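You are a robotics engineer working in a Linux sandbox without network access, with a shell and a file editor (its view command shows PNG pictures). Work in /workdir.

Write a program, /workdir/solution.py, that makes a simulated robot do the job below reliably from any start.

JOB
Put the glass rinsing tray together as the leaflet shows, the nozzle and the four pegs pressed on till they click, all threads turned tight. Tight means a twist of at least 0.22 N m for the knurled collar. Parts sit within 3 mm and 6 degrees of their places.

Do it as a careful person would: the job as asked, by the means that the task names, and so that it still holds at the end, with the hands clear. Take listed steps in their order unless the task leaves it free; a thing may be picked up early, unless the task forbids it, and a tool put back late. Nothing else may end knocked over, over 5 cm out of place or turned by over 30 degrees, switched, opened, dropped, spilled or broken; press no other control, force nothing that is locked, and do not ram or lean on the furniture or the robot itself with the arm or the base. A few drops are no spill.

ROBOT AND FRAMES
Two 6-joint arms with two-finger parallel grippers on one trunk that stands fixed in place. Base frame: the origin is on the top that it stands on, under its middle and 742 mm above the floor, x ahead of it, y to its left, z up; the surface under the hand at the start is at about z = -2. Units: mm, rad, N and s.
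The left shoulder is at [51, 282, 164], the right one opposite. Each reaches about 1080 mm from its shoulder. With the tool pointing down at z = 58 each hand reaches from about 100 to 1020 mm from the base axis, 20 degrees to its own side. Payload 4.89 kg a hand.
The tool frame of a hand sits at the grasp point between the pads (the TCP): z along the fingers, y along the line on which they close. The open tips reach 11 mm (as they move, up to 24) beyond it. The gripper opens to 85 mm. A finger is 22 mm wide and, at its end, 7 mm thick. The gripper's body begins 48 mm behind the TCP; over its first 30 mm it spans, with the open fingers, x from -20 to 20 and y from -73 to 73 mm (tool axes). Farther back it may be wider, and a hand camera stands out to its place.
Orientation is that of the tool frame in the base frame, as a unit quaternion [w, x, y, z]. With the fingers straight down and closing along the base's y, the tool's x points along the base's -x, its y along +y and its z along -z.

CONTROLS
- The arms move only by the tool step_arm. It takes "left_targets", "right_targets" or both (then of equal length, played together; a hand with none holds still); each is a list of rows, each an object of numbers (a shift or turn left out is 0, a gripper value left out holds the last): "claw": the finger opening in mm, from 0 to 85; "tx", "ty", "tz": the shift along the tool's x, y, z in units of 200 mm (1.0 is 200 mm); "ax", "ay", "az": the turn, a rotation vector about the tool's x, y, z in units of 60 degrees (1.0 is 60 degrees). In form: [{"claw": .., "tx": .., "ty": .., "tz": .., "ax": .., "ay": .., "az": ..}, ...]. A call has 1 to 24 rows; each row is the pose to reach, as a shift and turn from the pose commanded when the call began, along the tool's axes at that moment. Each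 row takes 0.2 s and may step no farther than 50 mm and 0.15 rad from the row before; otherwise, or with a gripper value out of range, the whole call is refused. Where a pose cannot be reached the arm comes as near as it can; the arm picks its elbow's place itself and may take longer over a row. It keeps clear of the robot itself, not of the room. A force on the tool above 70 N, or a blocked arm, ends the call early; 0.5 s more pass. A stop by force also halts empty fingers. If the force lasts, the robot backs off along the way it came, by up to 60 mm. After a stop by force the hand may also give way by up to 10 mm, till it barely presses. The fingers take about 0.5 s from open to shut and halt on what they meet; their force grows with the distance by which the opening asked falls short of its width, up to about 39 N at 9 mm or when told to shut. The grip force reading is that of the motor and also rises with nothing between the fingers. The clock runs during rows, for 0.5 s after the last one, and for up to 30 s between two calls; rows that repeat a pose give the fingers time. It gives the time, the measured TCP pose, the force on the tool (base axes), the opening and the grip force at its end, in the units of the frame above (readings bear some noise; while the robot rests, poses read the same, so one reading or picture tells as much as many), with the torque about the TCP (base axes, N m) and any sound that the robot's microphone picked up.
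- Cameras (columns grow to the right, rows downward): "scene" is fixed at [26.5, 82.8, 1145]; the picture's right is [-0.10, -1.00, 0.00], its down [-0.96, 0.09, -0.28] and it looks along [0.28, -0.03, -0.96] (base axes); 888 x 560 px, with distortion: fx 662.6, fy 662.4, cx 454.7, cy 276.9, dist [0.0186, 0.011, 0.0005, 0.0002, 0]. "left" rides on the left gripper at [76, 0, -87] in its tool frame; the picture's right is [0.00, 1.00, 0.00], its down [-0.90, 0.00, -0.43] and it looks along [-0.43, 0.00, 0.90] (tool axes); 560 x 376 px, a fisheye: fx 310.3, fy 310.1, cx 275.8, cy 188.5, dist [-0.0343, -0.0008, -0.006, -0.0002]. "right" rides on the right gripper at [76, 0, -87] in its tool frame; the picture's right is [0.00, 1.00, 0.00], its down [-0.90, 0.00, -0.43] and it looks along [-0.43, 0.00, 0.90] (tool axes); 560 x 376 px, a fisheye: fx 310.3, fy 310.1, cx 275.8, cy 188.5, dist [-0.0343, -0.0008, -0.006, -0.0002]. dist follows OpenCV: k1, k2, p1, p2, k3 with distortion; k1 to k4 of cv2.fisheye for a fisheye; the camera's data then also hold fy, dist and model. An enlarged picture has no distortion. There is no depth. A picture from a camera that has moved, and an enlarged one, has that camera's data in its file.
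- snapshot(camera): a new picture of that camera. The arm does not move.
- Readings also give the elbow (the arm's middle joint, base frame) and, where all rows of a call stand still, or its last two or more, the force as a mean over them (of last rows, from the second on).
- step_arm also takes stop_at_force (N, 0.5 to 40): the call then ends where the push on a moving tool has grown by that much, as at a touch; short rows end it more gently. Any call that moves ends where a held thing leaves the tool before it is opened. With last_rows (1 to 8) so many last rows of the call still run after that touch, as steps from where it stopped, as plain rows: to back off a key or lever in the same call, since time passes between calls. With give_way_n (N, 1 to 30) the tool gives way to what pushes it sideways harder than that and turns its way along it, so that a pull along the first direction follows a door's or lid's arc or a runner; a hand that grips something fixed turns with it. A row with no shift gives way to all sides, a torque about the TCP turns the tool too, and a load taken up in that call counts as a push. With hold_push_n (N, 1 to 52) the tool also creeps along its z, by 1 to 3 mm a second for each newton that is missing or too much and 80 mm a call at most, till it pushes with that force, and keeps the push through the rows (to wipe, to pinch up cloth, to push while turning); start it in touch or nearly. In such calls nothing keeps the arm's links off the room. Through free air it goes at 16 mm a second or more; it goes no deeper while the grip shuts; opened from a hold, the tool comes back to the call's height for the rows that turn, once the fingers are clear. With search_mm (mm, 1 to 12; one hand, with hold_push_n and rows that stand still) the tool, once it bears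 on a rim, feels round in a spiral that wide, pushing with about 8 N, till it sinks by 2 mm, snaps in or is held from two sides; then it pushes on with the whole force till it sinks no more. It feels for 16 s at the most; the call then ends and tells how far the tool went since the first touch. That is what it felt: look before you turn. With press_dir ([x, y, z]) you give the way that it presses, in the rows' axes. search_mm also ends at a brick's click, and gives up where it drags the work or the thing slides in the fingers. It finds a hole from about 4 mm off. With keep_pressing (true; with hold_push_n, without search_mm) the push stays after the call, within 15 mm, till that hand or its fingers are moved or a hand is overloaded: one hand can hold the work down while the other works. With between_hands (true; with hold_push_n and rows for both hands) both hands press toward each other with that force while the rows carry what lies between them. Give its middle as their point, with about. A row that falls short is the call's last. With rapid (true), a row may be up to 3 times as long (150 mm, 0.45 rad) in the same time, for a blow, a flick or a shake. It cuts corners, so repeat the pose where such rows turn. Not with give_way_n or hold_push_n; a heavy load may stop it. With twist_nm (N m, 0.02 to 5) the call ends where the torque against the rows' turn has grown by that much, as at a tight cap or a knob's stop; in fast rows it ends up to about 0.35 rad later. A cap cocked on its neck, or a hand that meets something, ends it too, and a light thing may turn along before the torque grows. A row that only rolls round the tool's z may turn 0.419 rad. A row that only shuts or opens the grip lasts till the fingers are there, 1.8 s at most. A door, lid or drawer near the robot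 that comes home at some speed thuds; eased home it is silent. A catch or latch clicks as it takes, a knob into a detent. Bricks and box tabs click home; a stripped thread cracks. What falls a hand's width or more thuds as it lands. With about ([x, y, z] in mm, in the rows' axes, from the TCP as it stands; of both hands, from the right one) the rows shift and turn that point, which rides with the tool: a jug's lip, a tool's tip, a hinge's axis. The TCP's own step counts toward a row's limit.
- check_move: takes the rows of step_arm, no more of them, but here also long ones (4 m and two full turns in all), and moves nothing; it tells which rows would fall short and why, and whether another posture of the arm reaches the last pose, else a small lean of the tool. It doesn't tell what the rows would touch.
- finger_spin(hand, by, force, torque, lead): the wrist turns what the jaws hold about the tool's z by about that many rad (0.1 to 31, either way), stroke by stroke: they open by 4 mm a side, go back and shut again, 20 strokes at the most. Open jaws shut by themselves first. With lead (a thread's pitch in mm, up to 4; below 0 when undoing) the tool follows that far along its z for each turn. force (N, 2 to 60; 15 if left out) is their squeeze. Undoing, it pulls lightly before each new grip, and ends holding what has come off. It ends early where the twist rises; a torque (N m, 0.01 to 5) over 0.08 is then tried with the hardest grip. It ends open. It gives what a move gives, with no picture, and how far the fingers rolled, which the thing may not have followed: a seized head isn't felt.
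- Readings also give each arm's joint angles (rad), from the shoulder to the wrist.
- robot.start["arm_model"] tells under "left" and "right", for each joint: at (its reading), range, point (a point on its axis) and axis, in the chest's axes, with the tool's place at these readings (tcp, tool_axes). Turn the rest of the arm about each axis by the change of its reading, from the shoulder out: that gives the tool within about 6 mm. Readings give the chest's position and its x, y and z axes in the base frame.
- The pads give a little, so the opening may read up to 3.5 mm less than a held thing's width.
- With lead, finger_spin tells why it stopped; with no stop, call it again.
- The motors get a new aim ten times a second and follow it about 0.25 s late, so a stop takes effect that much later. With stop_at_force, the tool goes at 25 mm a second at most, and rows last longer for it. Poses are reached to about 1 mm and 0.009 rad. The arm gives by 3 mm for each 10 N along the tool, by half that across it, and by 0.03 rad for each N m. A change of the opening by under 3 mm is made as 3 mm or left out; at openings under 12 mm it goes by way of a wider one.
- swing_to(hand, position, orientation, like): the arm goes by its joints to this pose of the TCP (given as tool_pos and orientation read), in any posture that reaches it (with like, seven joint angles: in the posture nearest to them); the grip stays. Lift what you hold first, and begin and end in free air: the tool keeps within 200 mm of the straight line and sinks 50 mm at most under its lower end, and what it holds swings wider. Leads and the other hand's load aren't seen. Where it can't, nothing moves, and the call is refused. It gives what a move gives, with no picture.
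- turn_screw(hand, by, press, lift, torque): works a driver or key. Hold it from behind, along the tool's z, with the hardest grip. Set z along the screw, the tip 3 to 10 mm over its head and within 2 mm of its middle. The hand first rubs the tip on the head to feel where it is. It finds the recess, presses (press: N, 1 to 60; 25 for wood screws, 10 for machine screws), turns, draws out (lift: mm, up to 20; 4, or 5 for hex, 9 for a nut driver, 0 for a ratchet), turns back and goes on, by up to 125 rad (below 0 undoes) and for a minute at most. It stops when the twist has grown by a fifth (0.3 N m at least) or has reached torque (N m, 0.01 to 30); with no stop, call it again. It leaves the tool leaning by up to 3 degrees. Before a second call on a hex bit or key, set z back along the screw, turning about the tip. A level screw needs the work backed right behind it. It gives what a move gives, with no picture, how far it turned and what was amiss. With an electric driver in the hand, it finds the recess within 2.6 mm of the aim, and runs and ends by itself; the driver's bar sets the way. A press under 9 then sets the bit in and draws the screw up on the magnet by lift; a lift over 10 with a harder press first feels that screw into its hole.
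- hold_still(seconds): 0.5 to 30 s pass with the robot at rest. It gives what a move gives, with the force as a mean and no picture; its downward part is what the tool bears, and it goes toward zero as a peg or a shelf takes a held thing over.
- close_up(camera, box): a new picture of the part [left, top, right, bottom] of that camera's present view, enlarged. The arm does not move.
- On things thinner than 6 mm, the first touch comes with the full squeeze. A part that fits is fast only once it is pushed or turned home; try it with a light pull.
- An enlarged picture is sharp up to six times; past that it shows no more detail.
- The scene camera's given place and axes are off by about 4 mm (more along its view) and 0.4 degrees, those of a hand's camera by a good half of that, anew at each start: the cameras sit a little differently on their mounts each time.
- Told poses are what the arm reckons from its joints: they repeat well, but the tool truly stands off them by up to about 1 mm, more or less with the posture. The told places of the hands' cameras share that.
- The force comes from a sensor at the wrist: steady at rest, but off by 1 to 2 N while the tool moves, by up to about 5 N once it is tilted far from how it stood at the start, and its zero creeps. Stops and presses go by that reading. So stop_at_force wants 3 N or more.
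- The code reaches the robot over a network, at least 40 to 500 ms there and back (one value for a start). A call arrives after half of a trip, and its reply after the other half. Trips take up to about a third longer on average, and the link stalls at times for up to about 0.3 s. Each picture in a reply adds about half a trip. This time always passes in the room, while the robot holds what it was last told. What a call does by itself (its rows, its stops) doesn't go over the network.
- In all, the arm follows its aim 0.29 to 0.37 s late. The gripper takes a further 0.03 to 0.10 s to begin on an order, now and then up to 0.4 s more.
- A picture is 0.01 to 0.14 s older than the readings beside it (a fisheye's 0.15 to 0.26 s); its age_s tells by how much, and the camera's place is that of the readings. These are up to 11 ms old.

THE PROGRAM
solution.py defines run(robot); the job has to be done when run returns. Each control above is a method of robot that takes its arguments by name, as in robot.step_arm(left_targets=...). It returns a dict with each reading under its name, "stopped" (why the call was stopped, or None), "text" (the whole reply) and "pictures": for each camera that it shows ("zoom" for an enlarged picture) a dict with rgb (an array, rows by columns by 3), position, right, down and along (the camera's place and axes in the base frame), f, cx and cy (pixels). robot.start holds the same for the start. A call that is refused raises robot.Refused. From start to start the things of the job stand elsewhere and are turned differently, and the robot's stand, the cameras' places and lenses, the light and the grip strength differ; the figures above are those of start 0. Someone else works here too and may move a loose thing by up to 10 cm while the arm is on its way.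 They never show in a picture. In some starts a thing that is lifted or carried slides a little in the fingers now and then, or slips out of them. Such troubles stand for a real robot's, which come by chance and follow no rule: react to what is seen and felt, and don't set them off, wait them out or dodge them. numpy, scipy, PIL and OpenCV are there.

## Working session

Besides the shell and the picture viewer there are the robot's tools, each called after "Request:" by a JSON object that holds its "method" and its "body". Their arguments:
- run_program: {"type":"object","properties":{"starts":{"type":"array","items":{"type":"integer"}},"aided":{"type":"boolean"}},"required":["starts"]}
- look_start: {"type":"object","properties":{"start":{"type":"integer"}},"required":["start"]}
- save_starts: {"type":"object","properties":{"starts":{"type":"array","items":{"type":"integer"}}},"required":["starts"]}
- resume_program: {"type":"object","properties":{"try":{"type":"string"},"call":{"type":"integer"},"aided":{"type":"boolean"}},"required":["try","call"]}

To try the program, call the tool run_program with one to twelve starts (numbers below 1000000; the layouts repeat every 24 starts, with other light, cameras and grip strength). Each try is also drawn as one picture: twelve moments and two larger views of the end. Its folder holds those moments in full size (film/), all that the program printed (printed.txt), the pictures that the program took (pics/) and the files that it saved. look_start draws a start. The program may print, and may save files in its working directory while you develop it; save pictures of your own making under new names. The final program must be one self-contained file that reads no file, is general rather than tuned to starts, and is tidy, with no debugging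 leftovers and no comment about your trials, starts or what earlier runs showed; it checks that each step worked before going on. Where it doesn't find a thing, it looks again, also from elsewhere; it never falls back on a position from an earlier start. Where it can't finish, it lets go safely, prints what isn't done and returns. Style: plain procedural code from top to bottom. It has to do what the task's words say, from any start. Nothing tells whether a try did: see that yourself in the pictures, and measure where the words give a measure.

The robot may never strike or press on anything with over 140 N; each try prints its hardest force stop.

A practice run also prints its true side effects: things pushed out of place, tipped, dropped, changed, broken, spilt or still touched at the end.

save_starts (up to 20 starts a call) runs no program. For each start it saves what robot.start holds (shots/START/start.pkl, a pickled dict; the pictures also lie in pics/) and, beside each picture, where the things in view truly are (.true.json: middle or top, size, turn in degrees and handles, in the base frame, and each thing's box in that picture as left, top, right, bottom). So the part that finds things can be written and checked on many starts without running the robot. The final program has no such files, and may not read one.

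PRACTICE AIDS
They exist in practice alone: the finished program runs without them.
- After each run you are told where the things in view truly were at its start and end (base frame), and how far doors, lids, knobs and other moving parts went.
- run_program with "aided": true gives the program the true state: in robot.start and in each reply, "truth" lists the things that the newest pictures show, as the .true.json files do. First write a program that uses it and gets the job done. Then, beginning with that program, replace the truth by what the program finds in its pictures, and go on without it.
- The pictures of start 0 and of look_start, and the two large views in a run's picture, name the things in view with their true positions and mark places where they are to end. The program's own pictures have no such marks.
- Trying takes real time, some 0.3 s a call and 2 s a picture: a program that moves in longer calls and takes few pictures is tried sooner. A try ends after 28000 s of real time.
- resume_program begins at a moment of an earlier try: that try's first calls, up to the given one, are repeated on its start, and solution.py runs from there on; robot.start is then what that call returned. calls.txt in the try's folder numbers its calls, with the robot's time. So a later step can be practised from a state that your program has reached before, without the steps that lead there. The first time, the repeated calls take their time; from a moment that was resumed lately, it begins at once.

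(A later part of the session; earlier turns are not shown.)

```bash
cd /workdir && cat src/40_move.py src/45_find.py src/48_survey.py
```

```text
# ---------------------------------------------------------------- moving
# job holds all that is known: the robot, its last readings, the things, the room, and what a hand carries.
# A step that doesn't work raises RuntimeError; the caller lets go, looks again and tries anew.

CAMERA_POST = [(upright(0, 0, 0), np.array([block(0, 0, -20, 70, radius=66), block(-25, 0, 60, 130, 115, 32)])),
               ((100 * Z, turn(Y * -0.23)), np.array([block(0, 0, 0, 1200, radius=28)]))]


def call(job, control, **arguments):
    reply = getattr(job['robot'], control)(**arguments)
    job['now'] = {**job['now'], **reply}
    log_call(job, control, arguments, reply)  #D
    return reply


def joints_of(job, hand):
    return np.delete(job['now'][hand + '_joint angles'], 2)


def tool_pose(job, hand):
    quaternion = np.roll(job['now'][hand + '_orientation'], -1)
    return np.array(job['now'][hand + '_tool_pos'], float), Rotation.from_quat(quaternion).as_matrix()


def opening_of(job, hand):
    return float(np.clip(job['now'][hand + '_gripper_width'], 0, WIDE_OPEN))


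def level(z):
    return upright(0, 0, z), np.array([block(0, 0, -500, 0, 3000, 3000)])


def obstacles_of(job, without=(), floor=0.0):
    """The room, the table (raised by floor) and all things but the named ones and the one that is carried."""
    skipped = [id(thing) for thing in without]
    return [level(job['table'] + floor), *CAMERA_POST, *job['room']] + [
        (thing['pose'], SHAPES[thing['kind']]['blocks']) for thing in job['things']
        if thing['pose'] is not None and not thing['hand'] and id(thing) not in skipped]


def carried_by(job, hand):
    return next((thing for thing in job['things'] if thing['hand'] == hand), None)


def rows_to(job, hand, poses):
    back = invert(tool_pose(job, hand))
    steps = [compose(back, pose) for pose in poses]
    return [dict(zip(('tx', 'ty', 'tz', 'ax', 'ay', 'az'), np.r_[shift / 200, turn_of(axes) * 3 / np.pi].tolist()))
            for shift, axes in steps]


def follow(job, hand, poses, **options):
    """Takes the tool through the poses; tells whether it went through all without a stop."""
    for first in range(0, len(poses), 20):
        rows = rows_to(job, hand, poses[first:first + 20])
        if call(job, 'step_arm', **{hand + '_targets': rows}, **options)['stopped']:
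            return False
    return True


def move(job, hand, goal, step=30.0, **options):
    """Goes straight to the pose, by step mm a row."""
    position, axes = tool_pose(job, hand)
    shift, spin = goal[0] - position, turn_of(goal[1] @ axes.T)
    count = int(max(length(shift) / step, length(spin) / 0.12)) + 1
    poses = [(position + shift * t, turn(spin * t) @ axes) for t in np.arange(1, count + 1) / count]
    return follow(job, hand, poses, **options)


def set_opening(job, hand, opening):
    call(job, 'step_arm', **{hand + '_targets': [{'claw': float(opening)}] * 3})
    return opening_of(job, hand)


def travel(job, hand, goal):
    """Takes the arm to these joints, round all that is known to be in the way."""
    if np.isnan(goal[0]):
        raise RuntimeError('the pose is out of reach')
    in_tool, load = hand_balls(opening_of(job, hand)), carried_by(job, hand)
    if load:
        in_tool = np.vstack([in_tool, load_balls(load['kind'], load['hold'])])
    path = plan_path(hand, joints_of(job, hand), goal, in_tool, obstacles_of(job, floor=40), joints_of(job, OTHER[hand]))
    if path is None:
        raise RuntimeError('there is no clear way for the arm')
    fine = list(zip(*forward(hand, joint_path(hand, path[[0, -1]] if len(path) < 3 else path, 8.0))[:2]))
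    poses = [tool_pose(job, hand)]
    for pose, following in zip(fine, fine[1:]):
        if length(following[0] - poses[-1][0]) > 44 or length(turn_of(following[1] @ poses[-1][1].T)) > 0.13:
            poses.append(pose)
    if not follow(job, hand, poses[1:] + fine[-1:]) or length(tool_pose(job, hand)[0] - fine[-1][0]) > 15:
        raise RuntimeError('the arm stopped on its way: %s' % job['now']['stopped'])


def travel_to(job, hand, pose):
    travel(job, hand, inverse(hand, [pose])[0])


def park(job, hand, joints=PARKS[0]):
    if length((joints_of(job, hand) - joints)[:5]) > 0.05:
        travel(job, hand, joints)


# ---------------------------------------------------------------- taking pictures

def camera_in_tool(job, hand):
    """The hand camera's pose in the tool's frame, as calibrated."""
    error = job['camera_error'][hand]
    return np.mean(job['told_mounts'][hand], 0) + error[:3], turn(error[3:]) @ CAMERA_AXES


def corrected(told, error):
    """A hand camera's pose from the told one and from how it sits on its mount (shift and turn, in the tool's axes)."""
    tool = told[1] @ CAMERA_AXES.T
    return told[0] + tool @ error[:3], tool @ turn(error[3:]) @ CAMERA_AXES


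def look(job, hand, middle, radius):
    """An enlarged picture, by that hand's camera, of what lies within the radius of the point."""
    call(job, 'hold_still', seconds=0.5)
    tool = tool_pose(job, hand)
    lens = job['lenses'][hand]
    q = to_local(compose(tool, (CAMERA_PLACE, CAMERA_AXES)), middle)
    flat = (q[:2] + radius * np.array([[-1, 0], [1, 0], [0, -1], [0, 1]])) / max(q[2], 20.0)
    matrix = np.array([[lens['f'], 0, lens['cx']], [0, lens['fy'], lens['cy']], [0, 0, 1]])
    pixels = cv2.fisheye.distortPoints(flat[None], matrix, np.array(lens['dist'], float))[0]
    size = np.array(lens['rgb'].shape[1::-1])
    low = np.clip(pixels.min(0), 0, size - 50)
    picture = call(job, 'close_up', camera=hand, box=np.r_[low, np.clip(pixels.max(0), low + 50, size)].tolist())
    picture = picture['pictures']['zoom']
    axes = np.stack([picture['right'], picture['down'], picture['along']], 1)
    told = np.array(picture['position'], float), turn(turn_of(axes))
    job['told_mounts'][hand].append(to_local(tool, told[0]))
    view = dict(rgb=np.ascontiguousarray(picture['rgb']), f=picture['f'], centre=np.array([picture['cx'], picture['cy']]),
                hand=hand, told=told, pose=corrected(told, job['camera_error'][hand]),
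                screens=[(tool, finger_blocks(opening_of(job, hand)))])
    log_view(job, view)  #D
    return view


def viewpoints(job, hand, target, distance, slants):
    """Clear postures from which the camera sees the target, as (joints, yaw, slant); a slant of 0 looks straight down."""
    aim = CAMERA_AXES @ unit(np.array([0, -0.14, 1]))
    ways = [(yaw, slant) for yaw in np.radians(np.arange(0, 360, 20)) for slant in slants]
    axes = [hand_axes(yaw, np.arcsin(-aim[0]) - slant) for yaw, slant in ways]
    joints = inverse(hand, [(target - a @ (distance * aim + CAMERA_PLACE), a) for a in axes])
    in_tool, other = hand_balls(WIDE_OPEN), joints_of(job, OTHER[hand])
    clear = np.flatnonzero(clearance(hand, joints, in_tool, obstacles_of(job, floor=40), other) > 15)
    found = []
    for i in clear:
        sight = np.c_[target - np.outer(np.linspace(10, distance, 12), axes[i] @ aim), np.full(12, 15.0)][None]
        arms = np.concatenate([forward(hand, joints[i])[2], forward(OTHER[hand], other)[2]], 1)
        if gap_between(sight, arms) > 0 and gap_to_obstacles(sight, CAMERA_POST) > 0:
            found.append((joints[i], *ways[i]))
    return found


def look_from_above(job, hand, target, radius, variety=0.0):
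    """Moves the camera over the target and looks; with variety, from a side picked by chance. None if it can't."""
    options = viewpoints(job, hand, target, 150 + 1.5 * radius, (-0.25, 0.0, 0.25, 0.5, 0.75))
    if not options:
        return None
    now = joints_of(job, hand)
    travel(job, hand, min(options, key=lambda o: 4 * abs(o[2] - 0.2) + length(o[0] - now) + variety * RANDOM.random())[0])
    return look(job, hand, target, radius)



# ---------------------------------------------------------------- finding the room and the things in pictures

LEAFLET = np.array([block(0, 158, -170, 6, 214, 162)])
COLOURS = {'peg': 'blue', 'seal': 'red', 'stem': 'brass', 'nozzle': 'brass'}
PAINTED = {'pan': ring(12, 35, DRAIN_X), 'holder': ring(22, 19), 'stem': line((0, 0, 22), (0, 0, 68), 12),
           'strainer': ring(8, 8), 'seal': ring(8, 10), 'collar': ring(25, 13), 'star': ring(9, 44.5),
           'nozzle': ring(10, 5), 'grid': ring(28, 41), 'peg': line((0, 0, 5), (0, 0, 66), 12)}


def tints(rgb):
    """For each pixel, its red and its blue against its green."""
    logs = np.log(cv2.GaussianBlur(rgb.astype(np.float32), (0, 0), 1.2) + 4)
    return logs[..., ::2] - logs[..., 1:2]


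def table_tint(views):
    every = np.concatenate([tints(view['rgb'])[::8, ::8].reshape(-1, 2) for view in views])
    greenness = -every @ [1.0, 0.6] - np.abs(every[:, 0] - every[:, 1] - 0.12)
    return np.median(every[greenness > np.quantile(greenness, 0.6)], 0)


def painted(job, view, colour):
    """Which pixels have the colour, judged against the table's green."""
    if 'tints' not in view:
        view['tints'] = np.moveaxis(tints(view['rgb']) - job['table_tint'][view['hand']], 2, 0)
    red, blue = view['tints']
    green = (red + 0.3 * np.abs(blue) < 0.11) & (np.abs(blue) < 0.2)
    return dict(green=green, plain=~green & (red > 0) & (red < 0.5) & (np.abs(blue) < 0.45), blue=blue > 0.47,
                red=(red > 0.65) & (blue > -0.45), brass=(blue < -0.3) & (red > 0.17) & (red < 0.8))[colour].astype(np.uint8)


def wall_at(x, y, yaw):
    return upright(x, y, 0, yaw), np.array([block(500, 0, -100, 2000, 500, 3000)])


def measure_room(job, views):
    """Finds the table's outline, the wall along its far edge, and the leaflet that leans back in front of the wall."""
    cell = 4.0
    points = np.stack(np.meshgrid(np.arange(-100, 1000, cell), np.arange(-900, 900, cell), [job['table']]), -1)[:, :, 0]
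    green = np.zeros(points.shape[:2], np.uint8)
    for view in views:
        green |= cv2.morphologyEx(sample(painted(job, view, 'green'), project(view, points)), cv2.MORPH_OPEN, np.ones((4, 4)))
    labels = cv2.connectedComponents(cv2.erode(green, np.ones((5, 5))))[1]
    patches = [i for i in np.unique(labels[length(points - [300, 0, 0]) < 350]) if i and np.sum(labels == i) > 100]
    if not patches:
        raise RuntimeError('the table was not seen')
    top = points[np.isin(labels, patches), :2]
    edges = []
    for yaw in np.radians(np.arange(-18, 19)):
        depths = top @ [np.cos(yaw), np.sin(yaw)]
        for depth in depths.max() - np.arange(0, 90, 3):
            edges.append((np.sum(np.sign(depth - depths[np.abs(depths - depth) < 12])), (depth + 6) / np.cos(yaw), 0, yaw))
    wall = wall_at(*max(edges)[1:])

    patch = np.stack(np.meshgrid(*[np.arange(-65, 66) * cell] * 2, [0.0]), -1)[:, :, 0]
    allowed = (to_local(wall[0], points)[..., 0] < -140) & (points[..., 0] > 300)
    matches = []
    for yaw in np.radians(np.arange(-30, 31)):
        local = patch @ turn(Z * yaw)
        outside = np.maximum(-local[..., 0], np.abs(local[..., 1]) - 210)
        border = np.sign(outside) * (np.abs(outside) < 24) * (local[..., 0] < 80)
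        merit = cv2.filter2D(green - np.float32(0.5), -1, border) * allowed
        matches.append((merit.max(), *points.reshape(-1, 3)[merit.argmax()], yaw - np.pi / 2))
    leaflet = compose(upright(*max(matches)[1:]), (np.zeros(3), turn(X * np.radians(57))))
    job['table_corners'], job['room'] = cv2.convexHull(top.astype(np.float32)), [wall, (leaflet, LEAFLET)]
    job['green'] = green  #D
    log('room', wall[0], leaflet)  #D


def ring_spots(view, z, radii, least, most=4):
    """Middles of the level circles with these radii that the picture shows at the height z, the clearest first."""
    corners = on_level(view, np.array([[0, 0], [0, 1], [1, 0], [1, 1], [.5, .5]]) * view['rgb'].shape[1::-1], z)
    low, high = np.maximum(corners.min(0), corners[4] - 260), np.minimum(corners.max(0), corners[4] + 260)
    points = np.stack(np.meshgrid(np.arange(low[0], high[0]), np.arange(low[1], high[1]), [z]), -1)[:, :, 0]
    pixels = project(view, points)
    field = edge_field(sample(cv2.GaussianBlur(view['rgb'], (0, 0), 0.8), pixels)) * in_picture(view, pixels)[..., None]
    offsets = np.moveaxis(np.mgrid[:2 * int(max(radii)) + 5, :2 * int(max(radii)) + 5][::-1], 0, 2) - int(max(radii)) - 2
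    bands = [np.exp(-(length(offsets) - radius) ** 2) for radius in radii]
    weight = sum(band / band.sum() for band in bands) / len(bands)
    merit = sum(cv2.filter2D(field[..., i], -1, weight * doubled(unit(offsets))[..., i], borderType=cv2.BORDER_CONSTANT)
                for i in (0, 1))
    peaks = (merit > least) & (merit == cv2.dilate(merit, np.ones((9, 9))))
    return points[peaks][np.argsort(-merit[peaks])[:most]]


def colour_spots(job, view, colour, z, area):
    """Middle and long direction of each patch of the colour whose size could be about that area at the height z."""
    labels = cv2.connectedComponents(cv2.morphologyEx(painted(job, view, colour), cv2.MORPH_CLOSE, np.ones((7, 7))))[1]
    spots = []
    for i in np.flatnonzero(np.bincount(labels.ravel())[1:] > 60) + 1:
        pixels = np.argwhere(labels == i)[:, ::-1]
        points = on_level(view, pixels, z)
        if 0.25 < len(points) * (length(points.mean(0) - view['pose'][0]) / view['f']) ** 2 / area < 2.6:
            spots.append((points.mean(0), heading(np.linalg.eigh(np.cov(points[:, :2].T))[1][:, 1])))
    return spots


def resting(kind, middle, yaw, tilt):
    """The pose of a thing with its middle there and its axis tilted by so many degrees toward yaw."""
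    axes = turn(Z * yaw) @ turn(Y * np.radians(tilt))
    return middle - axes[:, 2] * SHAPES[kind]['height'] / 2, axes


def guesses(job, view, kind, z):
    """Rough poses of what may be a thing of this kind that rests at the height z."""
    if kind == 'pan':
        return [shifted(upright(*boss[:2], z, heading(boss - drain)), -BOSS_X * unit((boss - drain) * [1, 1, 0]))
                for boss, drain in product(ring_spots(view, z + 34, (8, 14.5), 0.35), ring_spots(view, z + 18, (17,), 0.35))
                if abs(length((boss - drain)[:2]) - BOSS_X + DRAIN_X) < 6]
    if kind == 'grid':
        return [upright(*(a + b)[:2] / 2, z, heading(a - b) + np.pi / 2)
                for a, b in combinations(ring_spots(view, z + 28, (5.2,), 0.5, 12), 2) if abs(length(a - b) - 2 * POST_Y) < 4]
    if kind == 'holder':
        return [upright(*spot[:2], z, yaw) for spot, _ in colour_spots(job, view, 'brass', z + 44, 260)
                for yaw in np.arange(4) * np.pi / 8]
    if kind == 'peg':
        return [resting(kind, spot, yaw + flip, 94.3) for spot, yaw in colour_spots(job, view, 'blue', z + 10.1, 1400)
                for flip in (0, np.pi)]
    if kind in ('seal', 'nozzle'):
        return [upright(*spot[:2], z) for spot, _ in colour_spots(job, view, COLOURS[kind], z + SHAPES[kind]['height'] / 2, 420)]
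    top, radii = {'collar': (25, (6.7, 19.8)), 'strainer': (8, (15,)), 'star': (9, (41.7, 47.3))}[kind]
    return [upright(*spot[:2], z) for spot in ring_spots(view, z + top, radii, 0.25)]


def likeness(job, view, kind, pose, spread, screens=()):
    """Fits the thing to the picture; gives its pose and how well its edges and its colour agree, from 0 to 1."""
    pose, share = fit(view, kind, pose, spread, screens)
    pixels = project(view, to_base(pose, PAINTED[kind][:, :3]))
    colour = sample(painted(job, view, COLOURS.get(kind, 'plain')), pixels[None]).mean()
    return pose, share * min(1.0, 1.5 * colour)


def in_sight(job, eye, point):
    sight = np.c_[np.linspace(point, eye, 30), np.zeros(30)]
    return gap_to_obstacles(sight[None], job['room'] + CAMERA_POST)[0] > -5


def sightings(job, view, kind, z):
    """The things of this kind that the picture shows on the table, as (pose, likeness)."""
    found = []
    for pose in guesses(job, view, kind, z):
        middle = middle_of(kind, pose)
        if cv2.pointPolygonTest(job['table_corners'], middle[:2].tolist(), True) > -15 and in_sight(job, view['pose'][0], middle):
            shift, spin = {'pan': (1.5, 0.02), 'grid': (1, 0.02), 'holder': (5, 0.12), 'peg': (4, 0.06)}.get(kind, (2.5, 0))
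            found.append(likeness(job, view, kind, pose, (shift, shift, job['table_spread'], 0, 0, spin)))
    return found


# ---------------------------------------------------------------- keeping track of the things
# A thing has a kind and a pose (None while it is missing). A carried one has a hand and a hold, its pose in the
# tool's frame; one that is built in has a seat, its pose in the pan's frame.

KINDS = ['pan', 'holder', 'stem', 'strainer', 'seal', 'collar', 'star', 'nozzle'] + ['grid'] * 2 + ['peg'] * 4
TILES = [(530, 540), (330, 560), (150, 590), (230, 400), (330, 330), (540, 330), (520, 110), (330, 130), (240, 0),
         (130, 130), (90, 230)]
LIKE_ENOUGH = 0.5


def first(job, kind):
    return next(thing for thing in job['things'] if thing['kind'] == kind)


def set_pose(job, thing, pose):
    """Notes where a thing is, and with it what stands in it."""
    thing['pose'] = pose
    for part in job['things']:
        if part['seat'] is not None and part['base'] == thing['kind']:
            part['pose'] = None if pose is None else compose(pose, part['seat'])


def missing(job):
    return [thing for thing in job['things'] if thing['pose'] is None and thing['seat'] is None]


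def screens_of(job, thing):
    """All that may hide this thing from a camera."""
    return [(compose(tool_pose(job, other['hand']), other['hold']) if other['hand'] else other['pose'],
             SHAPES[other['kind']]['blocks']) for other in job['things'] if other is not thing and other['pose'] is not None]


def recognise(job, views):
    """Gives each missing thing the best sighting of its kind that doesn't lie where another thing is."""
    kinds = sorted({thing['kind'] for thing in missing(job)})
    found = [(kind, *sighting) for kind in kinds for view in views for sighting in sightings(job, view, kind, job['table'])]
    for kind, pose, merit in sorted(found, key=lambda sighting: -sighting[2]):
        thing = next((thing for thing in missing(job) if thing['kind'] == kind), None)
        spot = np.r_[middle_of(kind, pose)[:2], job['table'] + 8, 0]
        if thing and merit > LIKE_ENOUGH and gap_to_obstacles(spot[None, None], screens_of(job, thing)) > 4:
            set_pose(job, thing, pose)
            log_error(job, 'found', kind, pose, merit)  #D


def survey(job, variety):
    """Pictures the whole table with both hand cameras."""
    views = []
    for hand, side in SIDE.items():
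        park(job, OTHER[hand])
        views += [look_from_above(job, hand, np.array([x, side * y, job['table']]), 180, variety) for x, y in TILES]
    return [view for view in views if view]


def near_hand(point):
    return 'left' if point[1] > 0 else 'right'


def search(job, point):
    """Looks for what is missing: round the point from several sides, then all over the table."""
    for hand, variety in ((near_hand(point), 0), (near_hand(point), 6), (OTHER[near_hand(point)], 0)):
        park(job, OTHER[hand])
        view = look_from_above(job, hand, np.r_[point[:2], job['table']], 190, variety)
        recognise(job, [view] if view else [])
        if not missing(job):
            return
    recognise(job, survey(job, 3))
    if missing(job):
        raise RuntimeError('the %s was not found' % missing(job)[0]['kind'])


def spoke_yaw(view, pose):
    """The star's pose, turned so that a spoke lies along its x."""
    circles = np.stack([ring(8, radius, count=180)[:, :3] for radius in (22, 28, 34)])
    shade = np.log(sample(view['rgb'], project(view, to_base(pose, circles)))[..., 1] + 8.0).mean(0)
    return pose[0], pose[1] @ turn(Z * np.angle(-np.fft.fft(shade)[6].conj()) / 6)


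def confirm(job, view, thing, spread):
    """Corrects a resting thing's pose by the picture; tells whether it is there."""
    kind = thing['kind']
    pose, merit = likeness(job, view, kind, thing['pose'], spread, screens_of(job, thing))
    if kind == 'star':
        pose = spoke_yaw(view, pose)
    log_error(job, 'confirm', kind, pose, merit, 'moved', pose[0] - thing['pose'][0])  #D
    if merit > LIKE_ENOUGH:
        set_pose(job, thing, pose)
    return merit > LIKE_ENOUGH
```

```bash
cd /workdir && cat src/50_calibrate.py src/60_plan.py src/70_handle.py src/80_setup.py
```

```text
# ---------------------------------------------------------------- calibrating the hand cameras on the pan

def mount_from_views(views, pan_pose):
    """How the camera sits on its mount, and the pan's pose, that bring all views of the pan to agree."""
    unknowns = np.r_[np.zeros(6), pan_pose[0], heading(pan_pose[1][:, 0])]
    for spread in ((5, 5, 4, 0, 0, 0.025), (1, 1, 1, 0.003, 0.003, 0.005)):
        matches = []
        for view in views:
            view['pose'] = corrected(view['told'], unknowns[:6])
            pose, share = fit(view, 'pan', upright(*unknowns[6:]), spread)
            if share > 0.45:
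                points, normals = outline(view, 'pan', pose, view['screens'])
                matches.append((view, points, normals, project(view, to_base(pose, points))))
        if len(matches) < 4:
            raise RuntimeError('the pan was not seen well enough to calibrate the camera')
        unknowns = least_squares(mount_misfit, unknowns, args=(matches,), loss='soft_l1', x_scale='jac').x
    return unknowns[:6], upright(*unknowns[6:])


def mount_misfit(unknowns, matches):
    misfit = [unknowns[:6] / [1, 1, 1, 0.002, 0.002, 0.002]]
    for view, points, normals, pixels in matches:
        moved = dict(view, pose=corrected(view['told'], unknowns[:6]))
        misfit.append(((project(moved, to_base(upright(*unknowns[6:]), points)) - pixels) * normals).sum(1))
    return np.concatenate(misfit)


def calibrate(job, hand):
    """Pictures the pan from seven sides; that gives the camera's true place on the hand and the table's height."""
    pan = first(job, 'pan')
    middle = middle_of('pan', pan['pose'])
    park(job, OTHER[hand])
    options = [option[0] for option in viewpoints(job, hand, middle, 290, (-0.3, 0.1, 0.55))]
    if not options:
        raise RuntimeError('the hand camera cannot be brought over the pan')
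    axes, chosen = forward(hand, options)[1].reshape(-1, 9), [RANDOM.integers(len(options))]
    while len(chosen) < 7:
        chosen.append(length(axes[:, None] - axes[chosen]).min(1).argmax())
    views = []
    for joints in sorted((options[i] for i in chosen), key=lambda joints: joints[5]):
        travel(job, hand, joints)
        views.append(look(job, hand, middle, 135))
    job['camera_error'][hand], pan['pose'] = mount_from_views(views, pan['pose'])
    job['table'], job['table_spread'] = pan['pose'][0][2], 0.0
    log_error(job, 'calibrated ' + hand, 'pan', pan['pose'], job['camera_error'][hand] * [1, 1, 1, 57, 57, 57])  #D


# ---------------------------------------------------------------- planning how a part is taken and brought

# The width between the pads, and the heights on the part between which they lie.
GRIPS = {'stem': (12, 28, 48), 'strainer': (12, 10.5, 21), 'seal': (26, 1.5, 9), 'collar': (42, 8, 25),
         'star': (24, 9.5, 14), 'nozzle': (18, 6, 17), 'grid': (6, 31, 46), 'peg': (24, 2.5, 17)}
YAWS = np.radians(np.arange(0, 360, 15))
PLAY = 18.0
APPROACH = 55.0


def grasp_on(kind, yaw, lean, lying=False):
    """The tool's pose in the part's frame, with the pads as deep on the part as what it rests on allows."""
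    width, low, high = GRIPS[kind]
    axes, slant, height = hand_axes(yaw, lean), max(abs(lean), 1e-3), 0.6 * (high - low)
    if lying:
        offset = 22 * max(np.cos(slant), 0) - width / 2 + 2.3
    else:
        offset = min(height / np.sin(2 * slant), 11 / np.cos(slant)) - height * np.tan(slant)
    tip = low * Z + np.copysign(1, lean) * (11 * axes[:, 0] - offset * hand_axes(yaw, 0)[:, 0])
    return tip - tip_reach(width) * axes[:, 2], axes


def grasp_families(kind, pose):
    """The ways to grip a part as it rests, as (cost, grasps); the grasps of a family differ only by the part's symmetry."""
    down = -pose[1][2]
    if down[2] < -0.9:
        yaws = np.radians([90, 270]) if kind == 'grid' else YAWS
        return [(abs(lean) / 10 + (lean < 0), [grasp_on(kind, yaw, np.radians(lean)) for yaw in yaws])
                for lean in (0, 15, -15, 30, -30, 45)]
    leans = ((0, -42), (0.5, -34), (1, -50), (1.5, 56), (2, 66), (2.5, -66), (4, 94), (4, -94), (4.5, 80), (4.5, -80),
             (5, 110), (5, -110), (6, 125), (6, -125), (7, -140))
    return [(cost, [grasp_on(kind, heading(down) + np.pi * (lean > 0), np.radians(lean), True)]) for cost, lean in leans]


def backed_off(pose, distance):
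    return shifted(pose, -distance * pose[1][:, 2])


def effort(hand, poses, opening, obstacles, other_joints, rise):
    """For each pose of the tool, how hard it is to reach and to leave again upward; infinite where it can't be done."""
    in_tool = hand_balls(opening)
    joints = inverse(hand, poses)
    room = np.where(clearance(hand, joints, in_tool, obstacles, other_joints) > 0, 100.0, -1.0)
    ways = [[shifted(pose, Z * up) for pose in poses] for up in (14, 35, rise, rise + 40)]
    for way in ways + [[backed_off(pose, APPROACH) for pose in poses]]:
        free = room > 0
        room[free] = np.minimum(room[free], clearance(hand, inverse(hand, way)[free], in_tool, obstacles, other_joints))
    return np.where(room > 3, 20 / np.clip(room, 3, 14) + 0.15 * np.abs(joints[:, 5])
                    + 0.3 * np.abs(joints[:, 4] - np.pi / 2) + 0.5 * np.abs(joints[:, 2] - 2.0), np.inf)


def plan_transfer(job, thing, places, rise, variety):
    """The easiest way to bring a part to one of the places; its cost is infinite if there is none."""
    obstacles, opening = obstacles_of(job, [thing]), GRIPS[thing['kind']][0] + PLAY
    options = [(0.7 * rank + cost + variety * RANDOM.random(), hand, other, grasps)
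               for (rank, other), hand in product(enumerate(PARKS), SIDE)
               for cost, grasps in grasp_families(thing['kind'], thing['pose'])]
    plan = dict(cost=np.inf)
    for cost, hand, other, grasps in sorted(options, key=lambda option: option[0]):
        if cost + 2.8 > plan['cost']:
            break
        taking = effort(hand, [compose(thing['pose'], grasp) for grasp in grasps], opening, obstacles, other, 50)
        grasp, cost = grasps[taking.argmin()], cost + taking.min()
        if cost < plan['cost']:
            total = cost + effort(hand, [compose(place, grasp) for place in places], opening - 6, obstacles, other, rise)
            if total.min() < plan['cost']:
                plan = dict(cost=total.min(), hand=hand, other=other, grasp=grasp, place=total.argmin())
    log('plan', thing['kind'], *plan.values())  #D
    return plan


def handy_places(job, thing):
    """Free places on the table near the part where, resting as it does now, it is easy to take."""
    kind, pose = thing['kind'], thing['pose']
    middle, obstacles = middle_of(kind, pose), obstacles_of(job, [thing])
    spots = np.array([(x, y, middle[2], SHAPES[kind]['size']) for x, y in product(range(150, 600, 40), range(-560, 561, 40))
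                      if cv2.pointPolygonTest(job['table_corners'], (x, y), True) > 90])
    spots = spots[gap_to_obstacles(spots[:, None], obstacles[1:]) > 20, :3]
    places = [nudged(pose, middle, np.r_[spot - middle, 0, 0, yaw])
              for spot in spots[np.argsort(length(spots - middle))] for yaw in YAWS[::2]]
    poses = [compose(place, grasp_families(kind, pose)[0][1][0]) for place in places]
    costs = np.min([effort(hand, poses, GRIPS[kind][0] + PLAY + 16, obstacles, PARKS[0], 50) for hand in SIDE], 0)
    return [places[i] for i in np.argsort(costs + np.linspace(0, 1.5, len(costs)))[:40] if np.isfinite(costs[i])]


# ---------------------------------------------------------------- taking a part and building it in

def spread_of(thing, shift):
    """How unsure a resting thing's pose is, if it may be off by about this shift."""
    turnable = thing['kind'] in ('pan', 'holder', 'grid') or abs(thing['pose'][1][2, 2]) < 0.9
    return shift, shift, 0.5 * (thing['kind'] == 'pan'), 0, 0, turnable * 0.6 * shift / SHAPES[thing['kind']]['size']


def stand_of(job, thing):
    return first(job, 'holder') if thing['base'] == 'holder' else thing


def check_from_above(job, hand, thing):
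    """Makes sure that a thing is still where it was, and looks for it if not; tells whether it was there."""
    middle = middle_of(thing['kind'], thing['pose'])
    view = look_from_above(job, hand, middle, 130)
    if not view or confirm(job, view, thing, spread_of(thing, 3)):
        return True
    set_pose(job, thing, None)
    search(job, middle)
    return False


def check_grip(job, thing):
    if not -4.5 < opening_of(job, thing['hand']) - GRIPS[thing['kind']][0] < 2:
        raise RuntimeError('the %s is not in the fingers' % thing['kind'])


def take(job, thing, plan):
    """Goes to the part, aims by a last close look, grips it and lifts it."""
    hand, kind, stand = plan['hand'], thing['kind'], stand_of(job, thing)
    width = GRIPS[kind][0]
    set_opening(job, hand, width + PLAY)
    travel_to(job, hand, backed_off(compose(thing['pose'], plan['grasp']), APPROACH))
    view = look(job, hand, middle_of(kind, thing['pose']), SHAPES[kind]['size'] + 30)
    if not confirm(job, view, stand, spread_of(stand, 2)):
        raise RuntimeError('the %s is no longer where it was' % kind)
    goal = compose(thing['pose'], plan['grasp'])
    move(job, hand, backed_off(goal, APPROACH - 10))
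    if not move(job, hand, goal, step=5, stop_at_force=8) and length(tool_pose(job, hand)[0] - goal[0]) > 2.5:
        raise RuntimeError('the fingers met something on their way to the %s' % kind)
    log('at grasp', tool_pose(job, hand)[0] - goal[0])  #D
    set_opening(job, hand, width - 2 if kind == 'seal' else max(width - 12, 0))
    position, axes = compose(invert(tool_pose(job, hand)), thing['pose'])
    thing.update(hand=hand, hold=(position * [1, 0, 1], axes), base=None, seat=None)
    move(job, hand, shifted(tool_pose(job, hand), 50 * Z), step=12)
    check_grip(job, thing)


def check_hold(job, view, thing):
    """Measures by the picture how the part sits in the fingers."""
    back = invert(tool_pose(job, thing['hand']))
    screens = [(compose(back, pose), blocks) for pose, blocks in view['screens']]
    inside = dict(view, pose=compose(back, view['pose']), screens=screens)
    hold, share = fit(inside, thing['kind'], thing['hold'], (1, 0.3, 1, 0.005, 0.02, 0.005))
    log_error(job, 'held', thing['kind'], compose(invert(back), thing['hold']), share, hold[0] - thing['hold'][0], np.degrees(turn_of(hold[1] @ thing['hold'][1].T)))  #D


def insert(job, thing, seat, entry):
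    """Carries the part over its seat, aims by a look, and lowers it until it bears."""
    hand, pan = thing['hand'], first(job, 'pan')
    rise = entry - seat[0][2]
    travel_to(job, hand, shifted(compose(compose(pan['pose'], seat), invert(thing['hold'])), Z * (rise + 20)))
    view = look(job, hand, to_base(pan['pose'], seat[0] + Z * rise), 100)
    check_grip(job, thing)
    confirm(job, view, pan, spread_of(pan, 1.5))
    check_hold(job, view, thing)
    goal = compose(compose(pan['pose'], seat), invert(thing['hold']))
    move(job, hand, shifted(goal, Z * (rise + 6)))
    log('hover', tool_pose(job, hand)[0] - goal[0])  #D
    follow(job, hand, [shifted(goal, Z * up) for up in np.arange(rise + 5, -12, -2.0)], stop_at_force=5)
    log('inserted', to_local(pan['pose'], compose(tool_pose(job, hand), thing['hold'])[0]))  #D


def let_go(job, thing, rise):
    hand = thing['hand']
    set_opening(job, hand, GRIPS[thing['kind']][0] + PLAY - 6)
    thing.update(hand=None, pose=compose(tool_pose(job, hand), thing['hold']))
    move(job, hand, shifted(tool_pose(job, hand), Z * rise), step=15)


def over_seat(job, hand, point, opening, rise):
    """Brings the empty hand, fingers down, over a point of the pan; gives the tool's axes."""
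    tip = to_base(first(job, 'pan')['pose'], point) + Z * tip_reach(opening)
    poses = [(tip + Z * rise, hand_axes(yaw, 0)) for yaw in YAWS]
    costs = effort(hand, poses, opening, obstacles_of(job), joints_of(job, OTHER[hand]), 20)
    pose = poses[np.argmin(costs + [0.3 * length(turn_of(axes.T @ tool_pose(job, hand)[1])) for _, axes in poses])]
    travel_to(job, hand, pose)
    return pose[1]


def press(job, hand, thing, opening, rise, force):
    pan = first(job, 'pan')
    top = to_base(thing['seat'], Z * SHAPES[thing['kind']]['height'])
    set_opening(job, hand, opening)
    axes = over_seat(job, hand, top, opening, rise)
    goal = to_base(pan['pose'], top) + Z * tip_reach(opening), axes
    view = look(job, hand, to_base(pan['pose'], top), 100)
    log_error(job, 'before press', thing['kind'], compose(pan['pose'], thing['seat']))  #D
    follow(job, hand, [shifted(goal, Z * up) for up in np.arange(rise - 3, -12, -3.0)], stop_at_force=4)
    log('touch', tool_pose(job, hand)[0] - goal[0])  #D
    call(job, 'step_arm', **{hand + '_targets': [{}] * 12}, hold_push_n=force)
    log('pressed', tool_pose(job, hand)[0] - goal[0], job['now'][hand + '_force'], list(job['now']))  #D
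    move(job, hand, shifted(goal, Z * rise), step=15)


def new_job(robot):
    things = [dict(kind=kind, pose=None, hand=None, hold=None, base=None, seat=None) for kind in KINDS]
    unknown_room = [level(90), wall_at(620, 0, 0.14), wall_at(620, 0, -0.14),
                    (upright(890, 0, 0), np.array([block(0, 0, 0, 275, 500, 460)]))]
    job = dict(robot=robot, now=robot.start, things=things, table=-5.0, table_spread=3.0, room=unknown_room,
               lenses=robot.start['pictures'],
               camera_error={hand: np.zeros(6) for hand in SIDE}, told_mounts={hand: [] for hand in SIDE})
    first(job, 'stem').update(base='holder', seat=upright(0, 0, 6))
    return job


def get_to_know(job):
    """Finds the room and all things, and calibrates both hand cameras."""
    for hand in SIDE:
        pose = tool_pose(job, hand)
        move(job, hand, shifted(pose, Z * max(340 - pose[0][2], 1)))
    views = survey(job, 0)
    job['table_tint'] = {hand: table_tint([view for view in views if view['hand'] == hand]) for hand in SIDE}
    measure_room(job, views)
    recognise(job, views)
    for hand in ('right', 'left'):
        calibrate(job, hand)
    for view in views:
        view['pose'] = corrected(view['told'], job['camera_error'][view['hand']])
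    for thing in job['things'][1:]:
        set_pose(job, thing, None)
    recognise(job, views)
    log_state(job, 'known')  #D
```

```bash
cd /workdir && cat dev/build.py dev/m_try.py dev/m_res.py dev/lg.sh dev/show.py dev/sub.py dev/plan_test.py dev/load.py; ls runs; ls /tmp/*.py /tmp/job*.pkl 2>/dev/null | head -50
```

```text
import glob,sys,re
mode=sys.argv[1]
files=sorted(glob.glob('/workdir/src/[0-8]*.py'))
main=sys.argv[2] if len(sys.argv)>2 else '/workdir/src/90_run.py'
t=''.join(open(f).read() for f in files+[main])
if mode=='final':
    t=''.join(l for l in t.splitlines(True) if not l.rstrip().endswith('#D'))
compile(t,'s','exec')
open('/workdir/solution.py','w').write(t)
print(len(t.splitlines()),'lines')

STEPS=[('stem',(96,0,13),34),('strainer',(-15,0,11),18),('seal',(96,0,34),88),('collar',(96,0,26),88)]
def run(robot):
    job = new_job(robot)
    get_to_know(job)
    pan = first(job,'pan')
    for k,p,entry in STEPS:
        t = next(t for t in job['things'] if t['kind']==k and t['base']!='pan')
        seats=[upright(*p,y) for y in {'grid':YAWS[::12],'star':YAWS[::4]}.get(k,YAWS)]
        for _ in range(2):
            plan = plan_transfer(job,t,[compose(pan['pose'],q) for q in seats],entry+20-p[2],0)
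            hand = plan['hand']
            park(job, OTHER[hand], plan['other'])
            set_opening(job,hand,85)
            if check_from_above(job,hand,pan) and check_from_above(job,hand,stand_of(job,t)): break
        take(job,t,plan)
        insert(job,t,seats[plan['place']],entry)
        log_state(job,'inserted '+k)
        if k=='collar':
            call(job,'finger_spin',hand=hand,by=31,lead=2,torque=0.3)
        let_go(job,t,entry+20-p[2])
        t.update(base='pan',seat=seats[plan['place']])
        look(job,hand,t['pose'][0],60)
        log_error(job,'placed',k,compose(pan['pose'],t['seat']))
        log_error(job,'pan','pan',pan['pose'])
        log_state(job,'placed '+k)

def load_job(robot, run, n):
    import glob
    job = _pk.load(open(glob.glob('/workdir/runs/%s*/job_%d.pkl' % (run, n))[0], 'rb'))
    job.update(robot=robot, now=robot.start); _LOG['n'] = n
    return job
#!/bin/bash
# lg.sh run [from] [to] [all]
awk -v a=${2:-0} -v b=${3:-99999} '{n=substr($1,2)+0; if(n>=a&&n<=b)print}' /workdir/runs/$1*/log.txt | { if [ -z "$4" ]; then grep -v '    \. '; else cat; fi; } | sed -E 's/ ax\[-?0.0, -?0.0, 1.0\]//; s/, / /g; s/step_arm //; s/ +/ /g' | cut -c1-${W:-260}
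exec(open('/workdir/dev/load.py').read())
run=glob.glob('/workdir/runs/'+sys.argv[1]+'*')[0];sc=float(sys.argv[2])
V=views(run)
ims=[]
for a in sys.argv[3:]:
    im=draw(V[int(a)-1],sc,0.8);cv2.putText(im,'v'+a,(3,14),0,.5,(0,255,255));ims.append(im)
cv2.imwrite('/workdir/v/a.png',tile(ims,min(len(ims),int(1500/560/sc))))
def sub(p,a,b):
    p='/workdir/src/'+p if not p.startswith('/') else p
    t=open(p).read(); assert t.count(a)==1,(p,a,t.count(a)); open(p,'w').write(t.replace(a,b))
def between(p,a,b,new):
    p='/workdir/src/'+p if not p.startswith('/') else p
    t=open(p).read(); i=t.index(a); j=t.index(b,i+1) if b else len(t); open(p,'w').write(t[:i]+new+t[j:])
exec(open('/workdir/dev/load.py').read())
import time
from multiprocessing import Pool
cv2.setNumThreads(1)
STEPS=[('stem',(96,0,13),34),('strainer',(-15,0,11),55),('seal',(96,0,34),86),('collar',(96,0,22),86),('star',(96,0,61),86),('nozzle',(96,0,75),86),('grid',(-108,0,12),55),('grid',(-15,0,12),55)]+[('peg',(x,y,40),55) for x,y in POSTS]
def make_job(s):
    import os
    f=f'/tmp/job{s}.pkl'
    if os.path.exists(f): return pickle.load(open(f,'rb'))
    V=views(survey_run(s));T=truths(V);V=V[:22]
    job=dict(table=[t for t in T if t['name']=='rinser pan'][0]['foot_top_z'][0],now={},table_tint={h:table_tint([v for v in V if v['hand']==h]) for h in SIDE})
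    job['things']=[dict(kind=k,pose=None,hand=None,hold=None,seat=None,base=None) for k in KINDS]
    first(job,'stem').update(base='holder',seat=upright(0,0,6))
    measure_room(job,V);recognise(job,V)
    assert not missing(job)
    for t in job['things']:
        if t['kind']!='stem':
            z=(middle_of('peg',t['pose'])[2]-10.1) if t['kind']=='peg' else t['pose'][0][2]
            set_pose(job,t,shifted(t['pose'],Z*(job['table']-z)))
    pickle.dump(job,open(f,'wb'));return job
def one(s):
    job=make_job(s);t0=time.time()
    w=job['room'][0][0]
    out='%d w%.0f,%.0f'%(s,w[0][0],np.degrees(heading(w[1][:,0])))
    for k,p,top in STEPS:
        seats=[upright(*p,y) for y in {'grid':YAWS[::12],'star':YAWS[::4]}.get(k,YAWS)]
        P=[compose(first(job,'pan')['pose'],q) for q in seats]
        d=lambda pl:'%s%.0f/%.0f/%.0f'%(pl['hand'][0],[tuple(q) for q in PARKS].index(tuple(pl['other'])),np.degrees(np.arctan2(pl['grasp'][1][2,0],-pl['grasp'][1][2,2])),pl['cost']) if 'hand' in pl else 'NONE'
        free=[t for t in job['things'] if t['kind']==k and t['base']!='pan']
        pl,t=min([(plan_transfer(job,t,P,top+15-p[2],0),t) for t in free],key=lambda a:a[0]['cost'])
        if pl['cost']>(7 if k=='peg' else 20):
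            R=[]
            for t in free:
                H=handy_places(job,t);R.append((plan_transfer(job,t,H,40,0),t,H))
            p2,t,H=min(R,key=lambda a:a[0]['cost'])
            out+=' [%s]'%d(p2)
            if 'hand' in p2:
                t['pose']=H[p2['place']];pl=plan_transfer(job,t,P,top+15-p[2],0)
        out+=' %s:'%k[:3]+d(pl)
        t.update(base='pan',seat=seats[0]);set_pose(job,first(job,'pan'),first(job,'pan')['pose'])
    return out+' %.0fs'%(time.time()-t0)
if __name__=='__main__':
    for r in Pool(2).map(one,[int(a) for a in sys.argv[1:]] or range(24,48)): print(r)
import glob,sys,pickle,json
sys.path.insert(0,'/workdir/dev')
for _f in sorted(glob.glob('/workdir/src/[0-8]*.py')):
    exec(compile(open(_f).read(),_f,'exec'))
def draw(view,sc=1,g=0.6):
    im=(255*(view['rgb'][:,:,::-1]/255.)**g).astype(np.uint8)
    im=cv2.resize(im,None,fx=sc,fy=sc,interpolation=cv2.INTER_CUBIC)
    if 'last' in view:
        px,n,o,f,_=view['last']
        for p,a,b in zip(px,o,f):
            cv2.circle(im,tuple((((p+.5)*sc-.5)*16).astype(int).tolist()),20,(0,255,0) if b and abs(a)<1 else ((0,255,255) if b else (255,0,255)),-1,cv2.LINE_AA,4)
    return im
def tile(ims,cols):
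    h=max(i.shape[0] for i in ims); w=max(i.shape[1] for i in ims)
    M=np.zeros((-(-len(ims)//cols)*h,cols*w,3),np.uint8)
    for k,i in enumerate(ims):
        r,c=divmod(k,cols); M[r*h:r*h+i.shape[0],c*w:c*w+i.shape[1]]=i
    return M
def views(run):
    out=[];f=open(run+'/views.pkl','rb')
    while True:
        try:v=pickle.load(f)
        except EOFError:break
        v['rgb']=cv2.imdecode(v['rgb'],1);out.append(v)
    return out
def log(*a): 
    if VERBOSE: print(' '.join(_fmt(x) for x in a))
VERBOSE=False
NAMES={'rinser pan':'pan','drain strainer':'strainer','valve stem':'stem','red seal':'seal','black rinser star':'star','drip grid':'grid','knurled collar':'collar','spray nozzle':'nozzle','blue glass peg':'peg','stem holder':'holder','leaflet':'leaflet'}
def truths(V):
    out={}
    for v in V:
        for t in v['truth'] or []:
            out[(t['name'],tuple(np.round(np.array(t['centre'])/6)))]=t
    res=[]
    for t in out.values():
        if not any(r['name']==t['name'] and length(np.array(r['centre'])-t['centre'])<8 for r in res): res.append(t)
    return res
def survey_run(s): return glob.glob(f'/workdir/runs/00[89]_start{s}')[0]
def true_pose(t,flip=False):
    k=NAMES[t['name']]
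    if k=='peg':
        a=np.radians(t['yaw']+(90 if flip else -90));R=turn(Z*a)@turn(Y*np.radians(t['tilt']))
        return np.array(t['centre'])-35.5*R[:,2],R
    return upright(*t['centre'][:2],t['foot_top_z'][0],np.radians(t['yaw']))
003_start22
004_start22
005_start11
005_start23
006_start11
007_start20
007_start4
007_start7
008_start24
008_start25
008_start26
008_start27
008_start28
008_start29
008_start30
008_start31
008_start32
008_start33
008_start34
008_start35
009_start36
009_start37
009_start38
009_start39
009_start40
009_start41
009_start42
009_start43
009_start44
009_start45
009_start46
009_start47
010_start5
011_start5
012_start5
013_start5
014_start5
/tmp/a.py
/tmp/job24.pkl
/tmp/job25.pkl
/tmp/job26.pkl
/tmp/job27.pkl
/tmp/job28.pkl
/tmp/job29.pkl
/tmp/job30.pkl
/tmp/job31.pkl
/tmp/job32.pkl
/tmp/job33.pkl
/tmp/job34.pkl
/tmp/job35.pkl
/tmp/job36.pkl
/tmp/job37.pkl
/tmp/job38.pkl
/tmp/job39.pkl
/tmp/job40.pkl
/tmp/job41.pkl
/tmp/job42.pkl
/tmp/job43.pkl
/tmp/job44.pkl
/tmp/job45.pkl
/tmp/job46.pkl
/tmp/job47.pkl
/tmp/m.py
```

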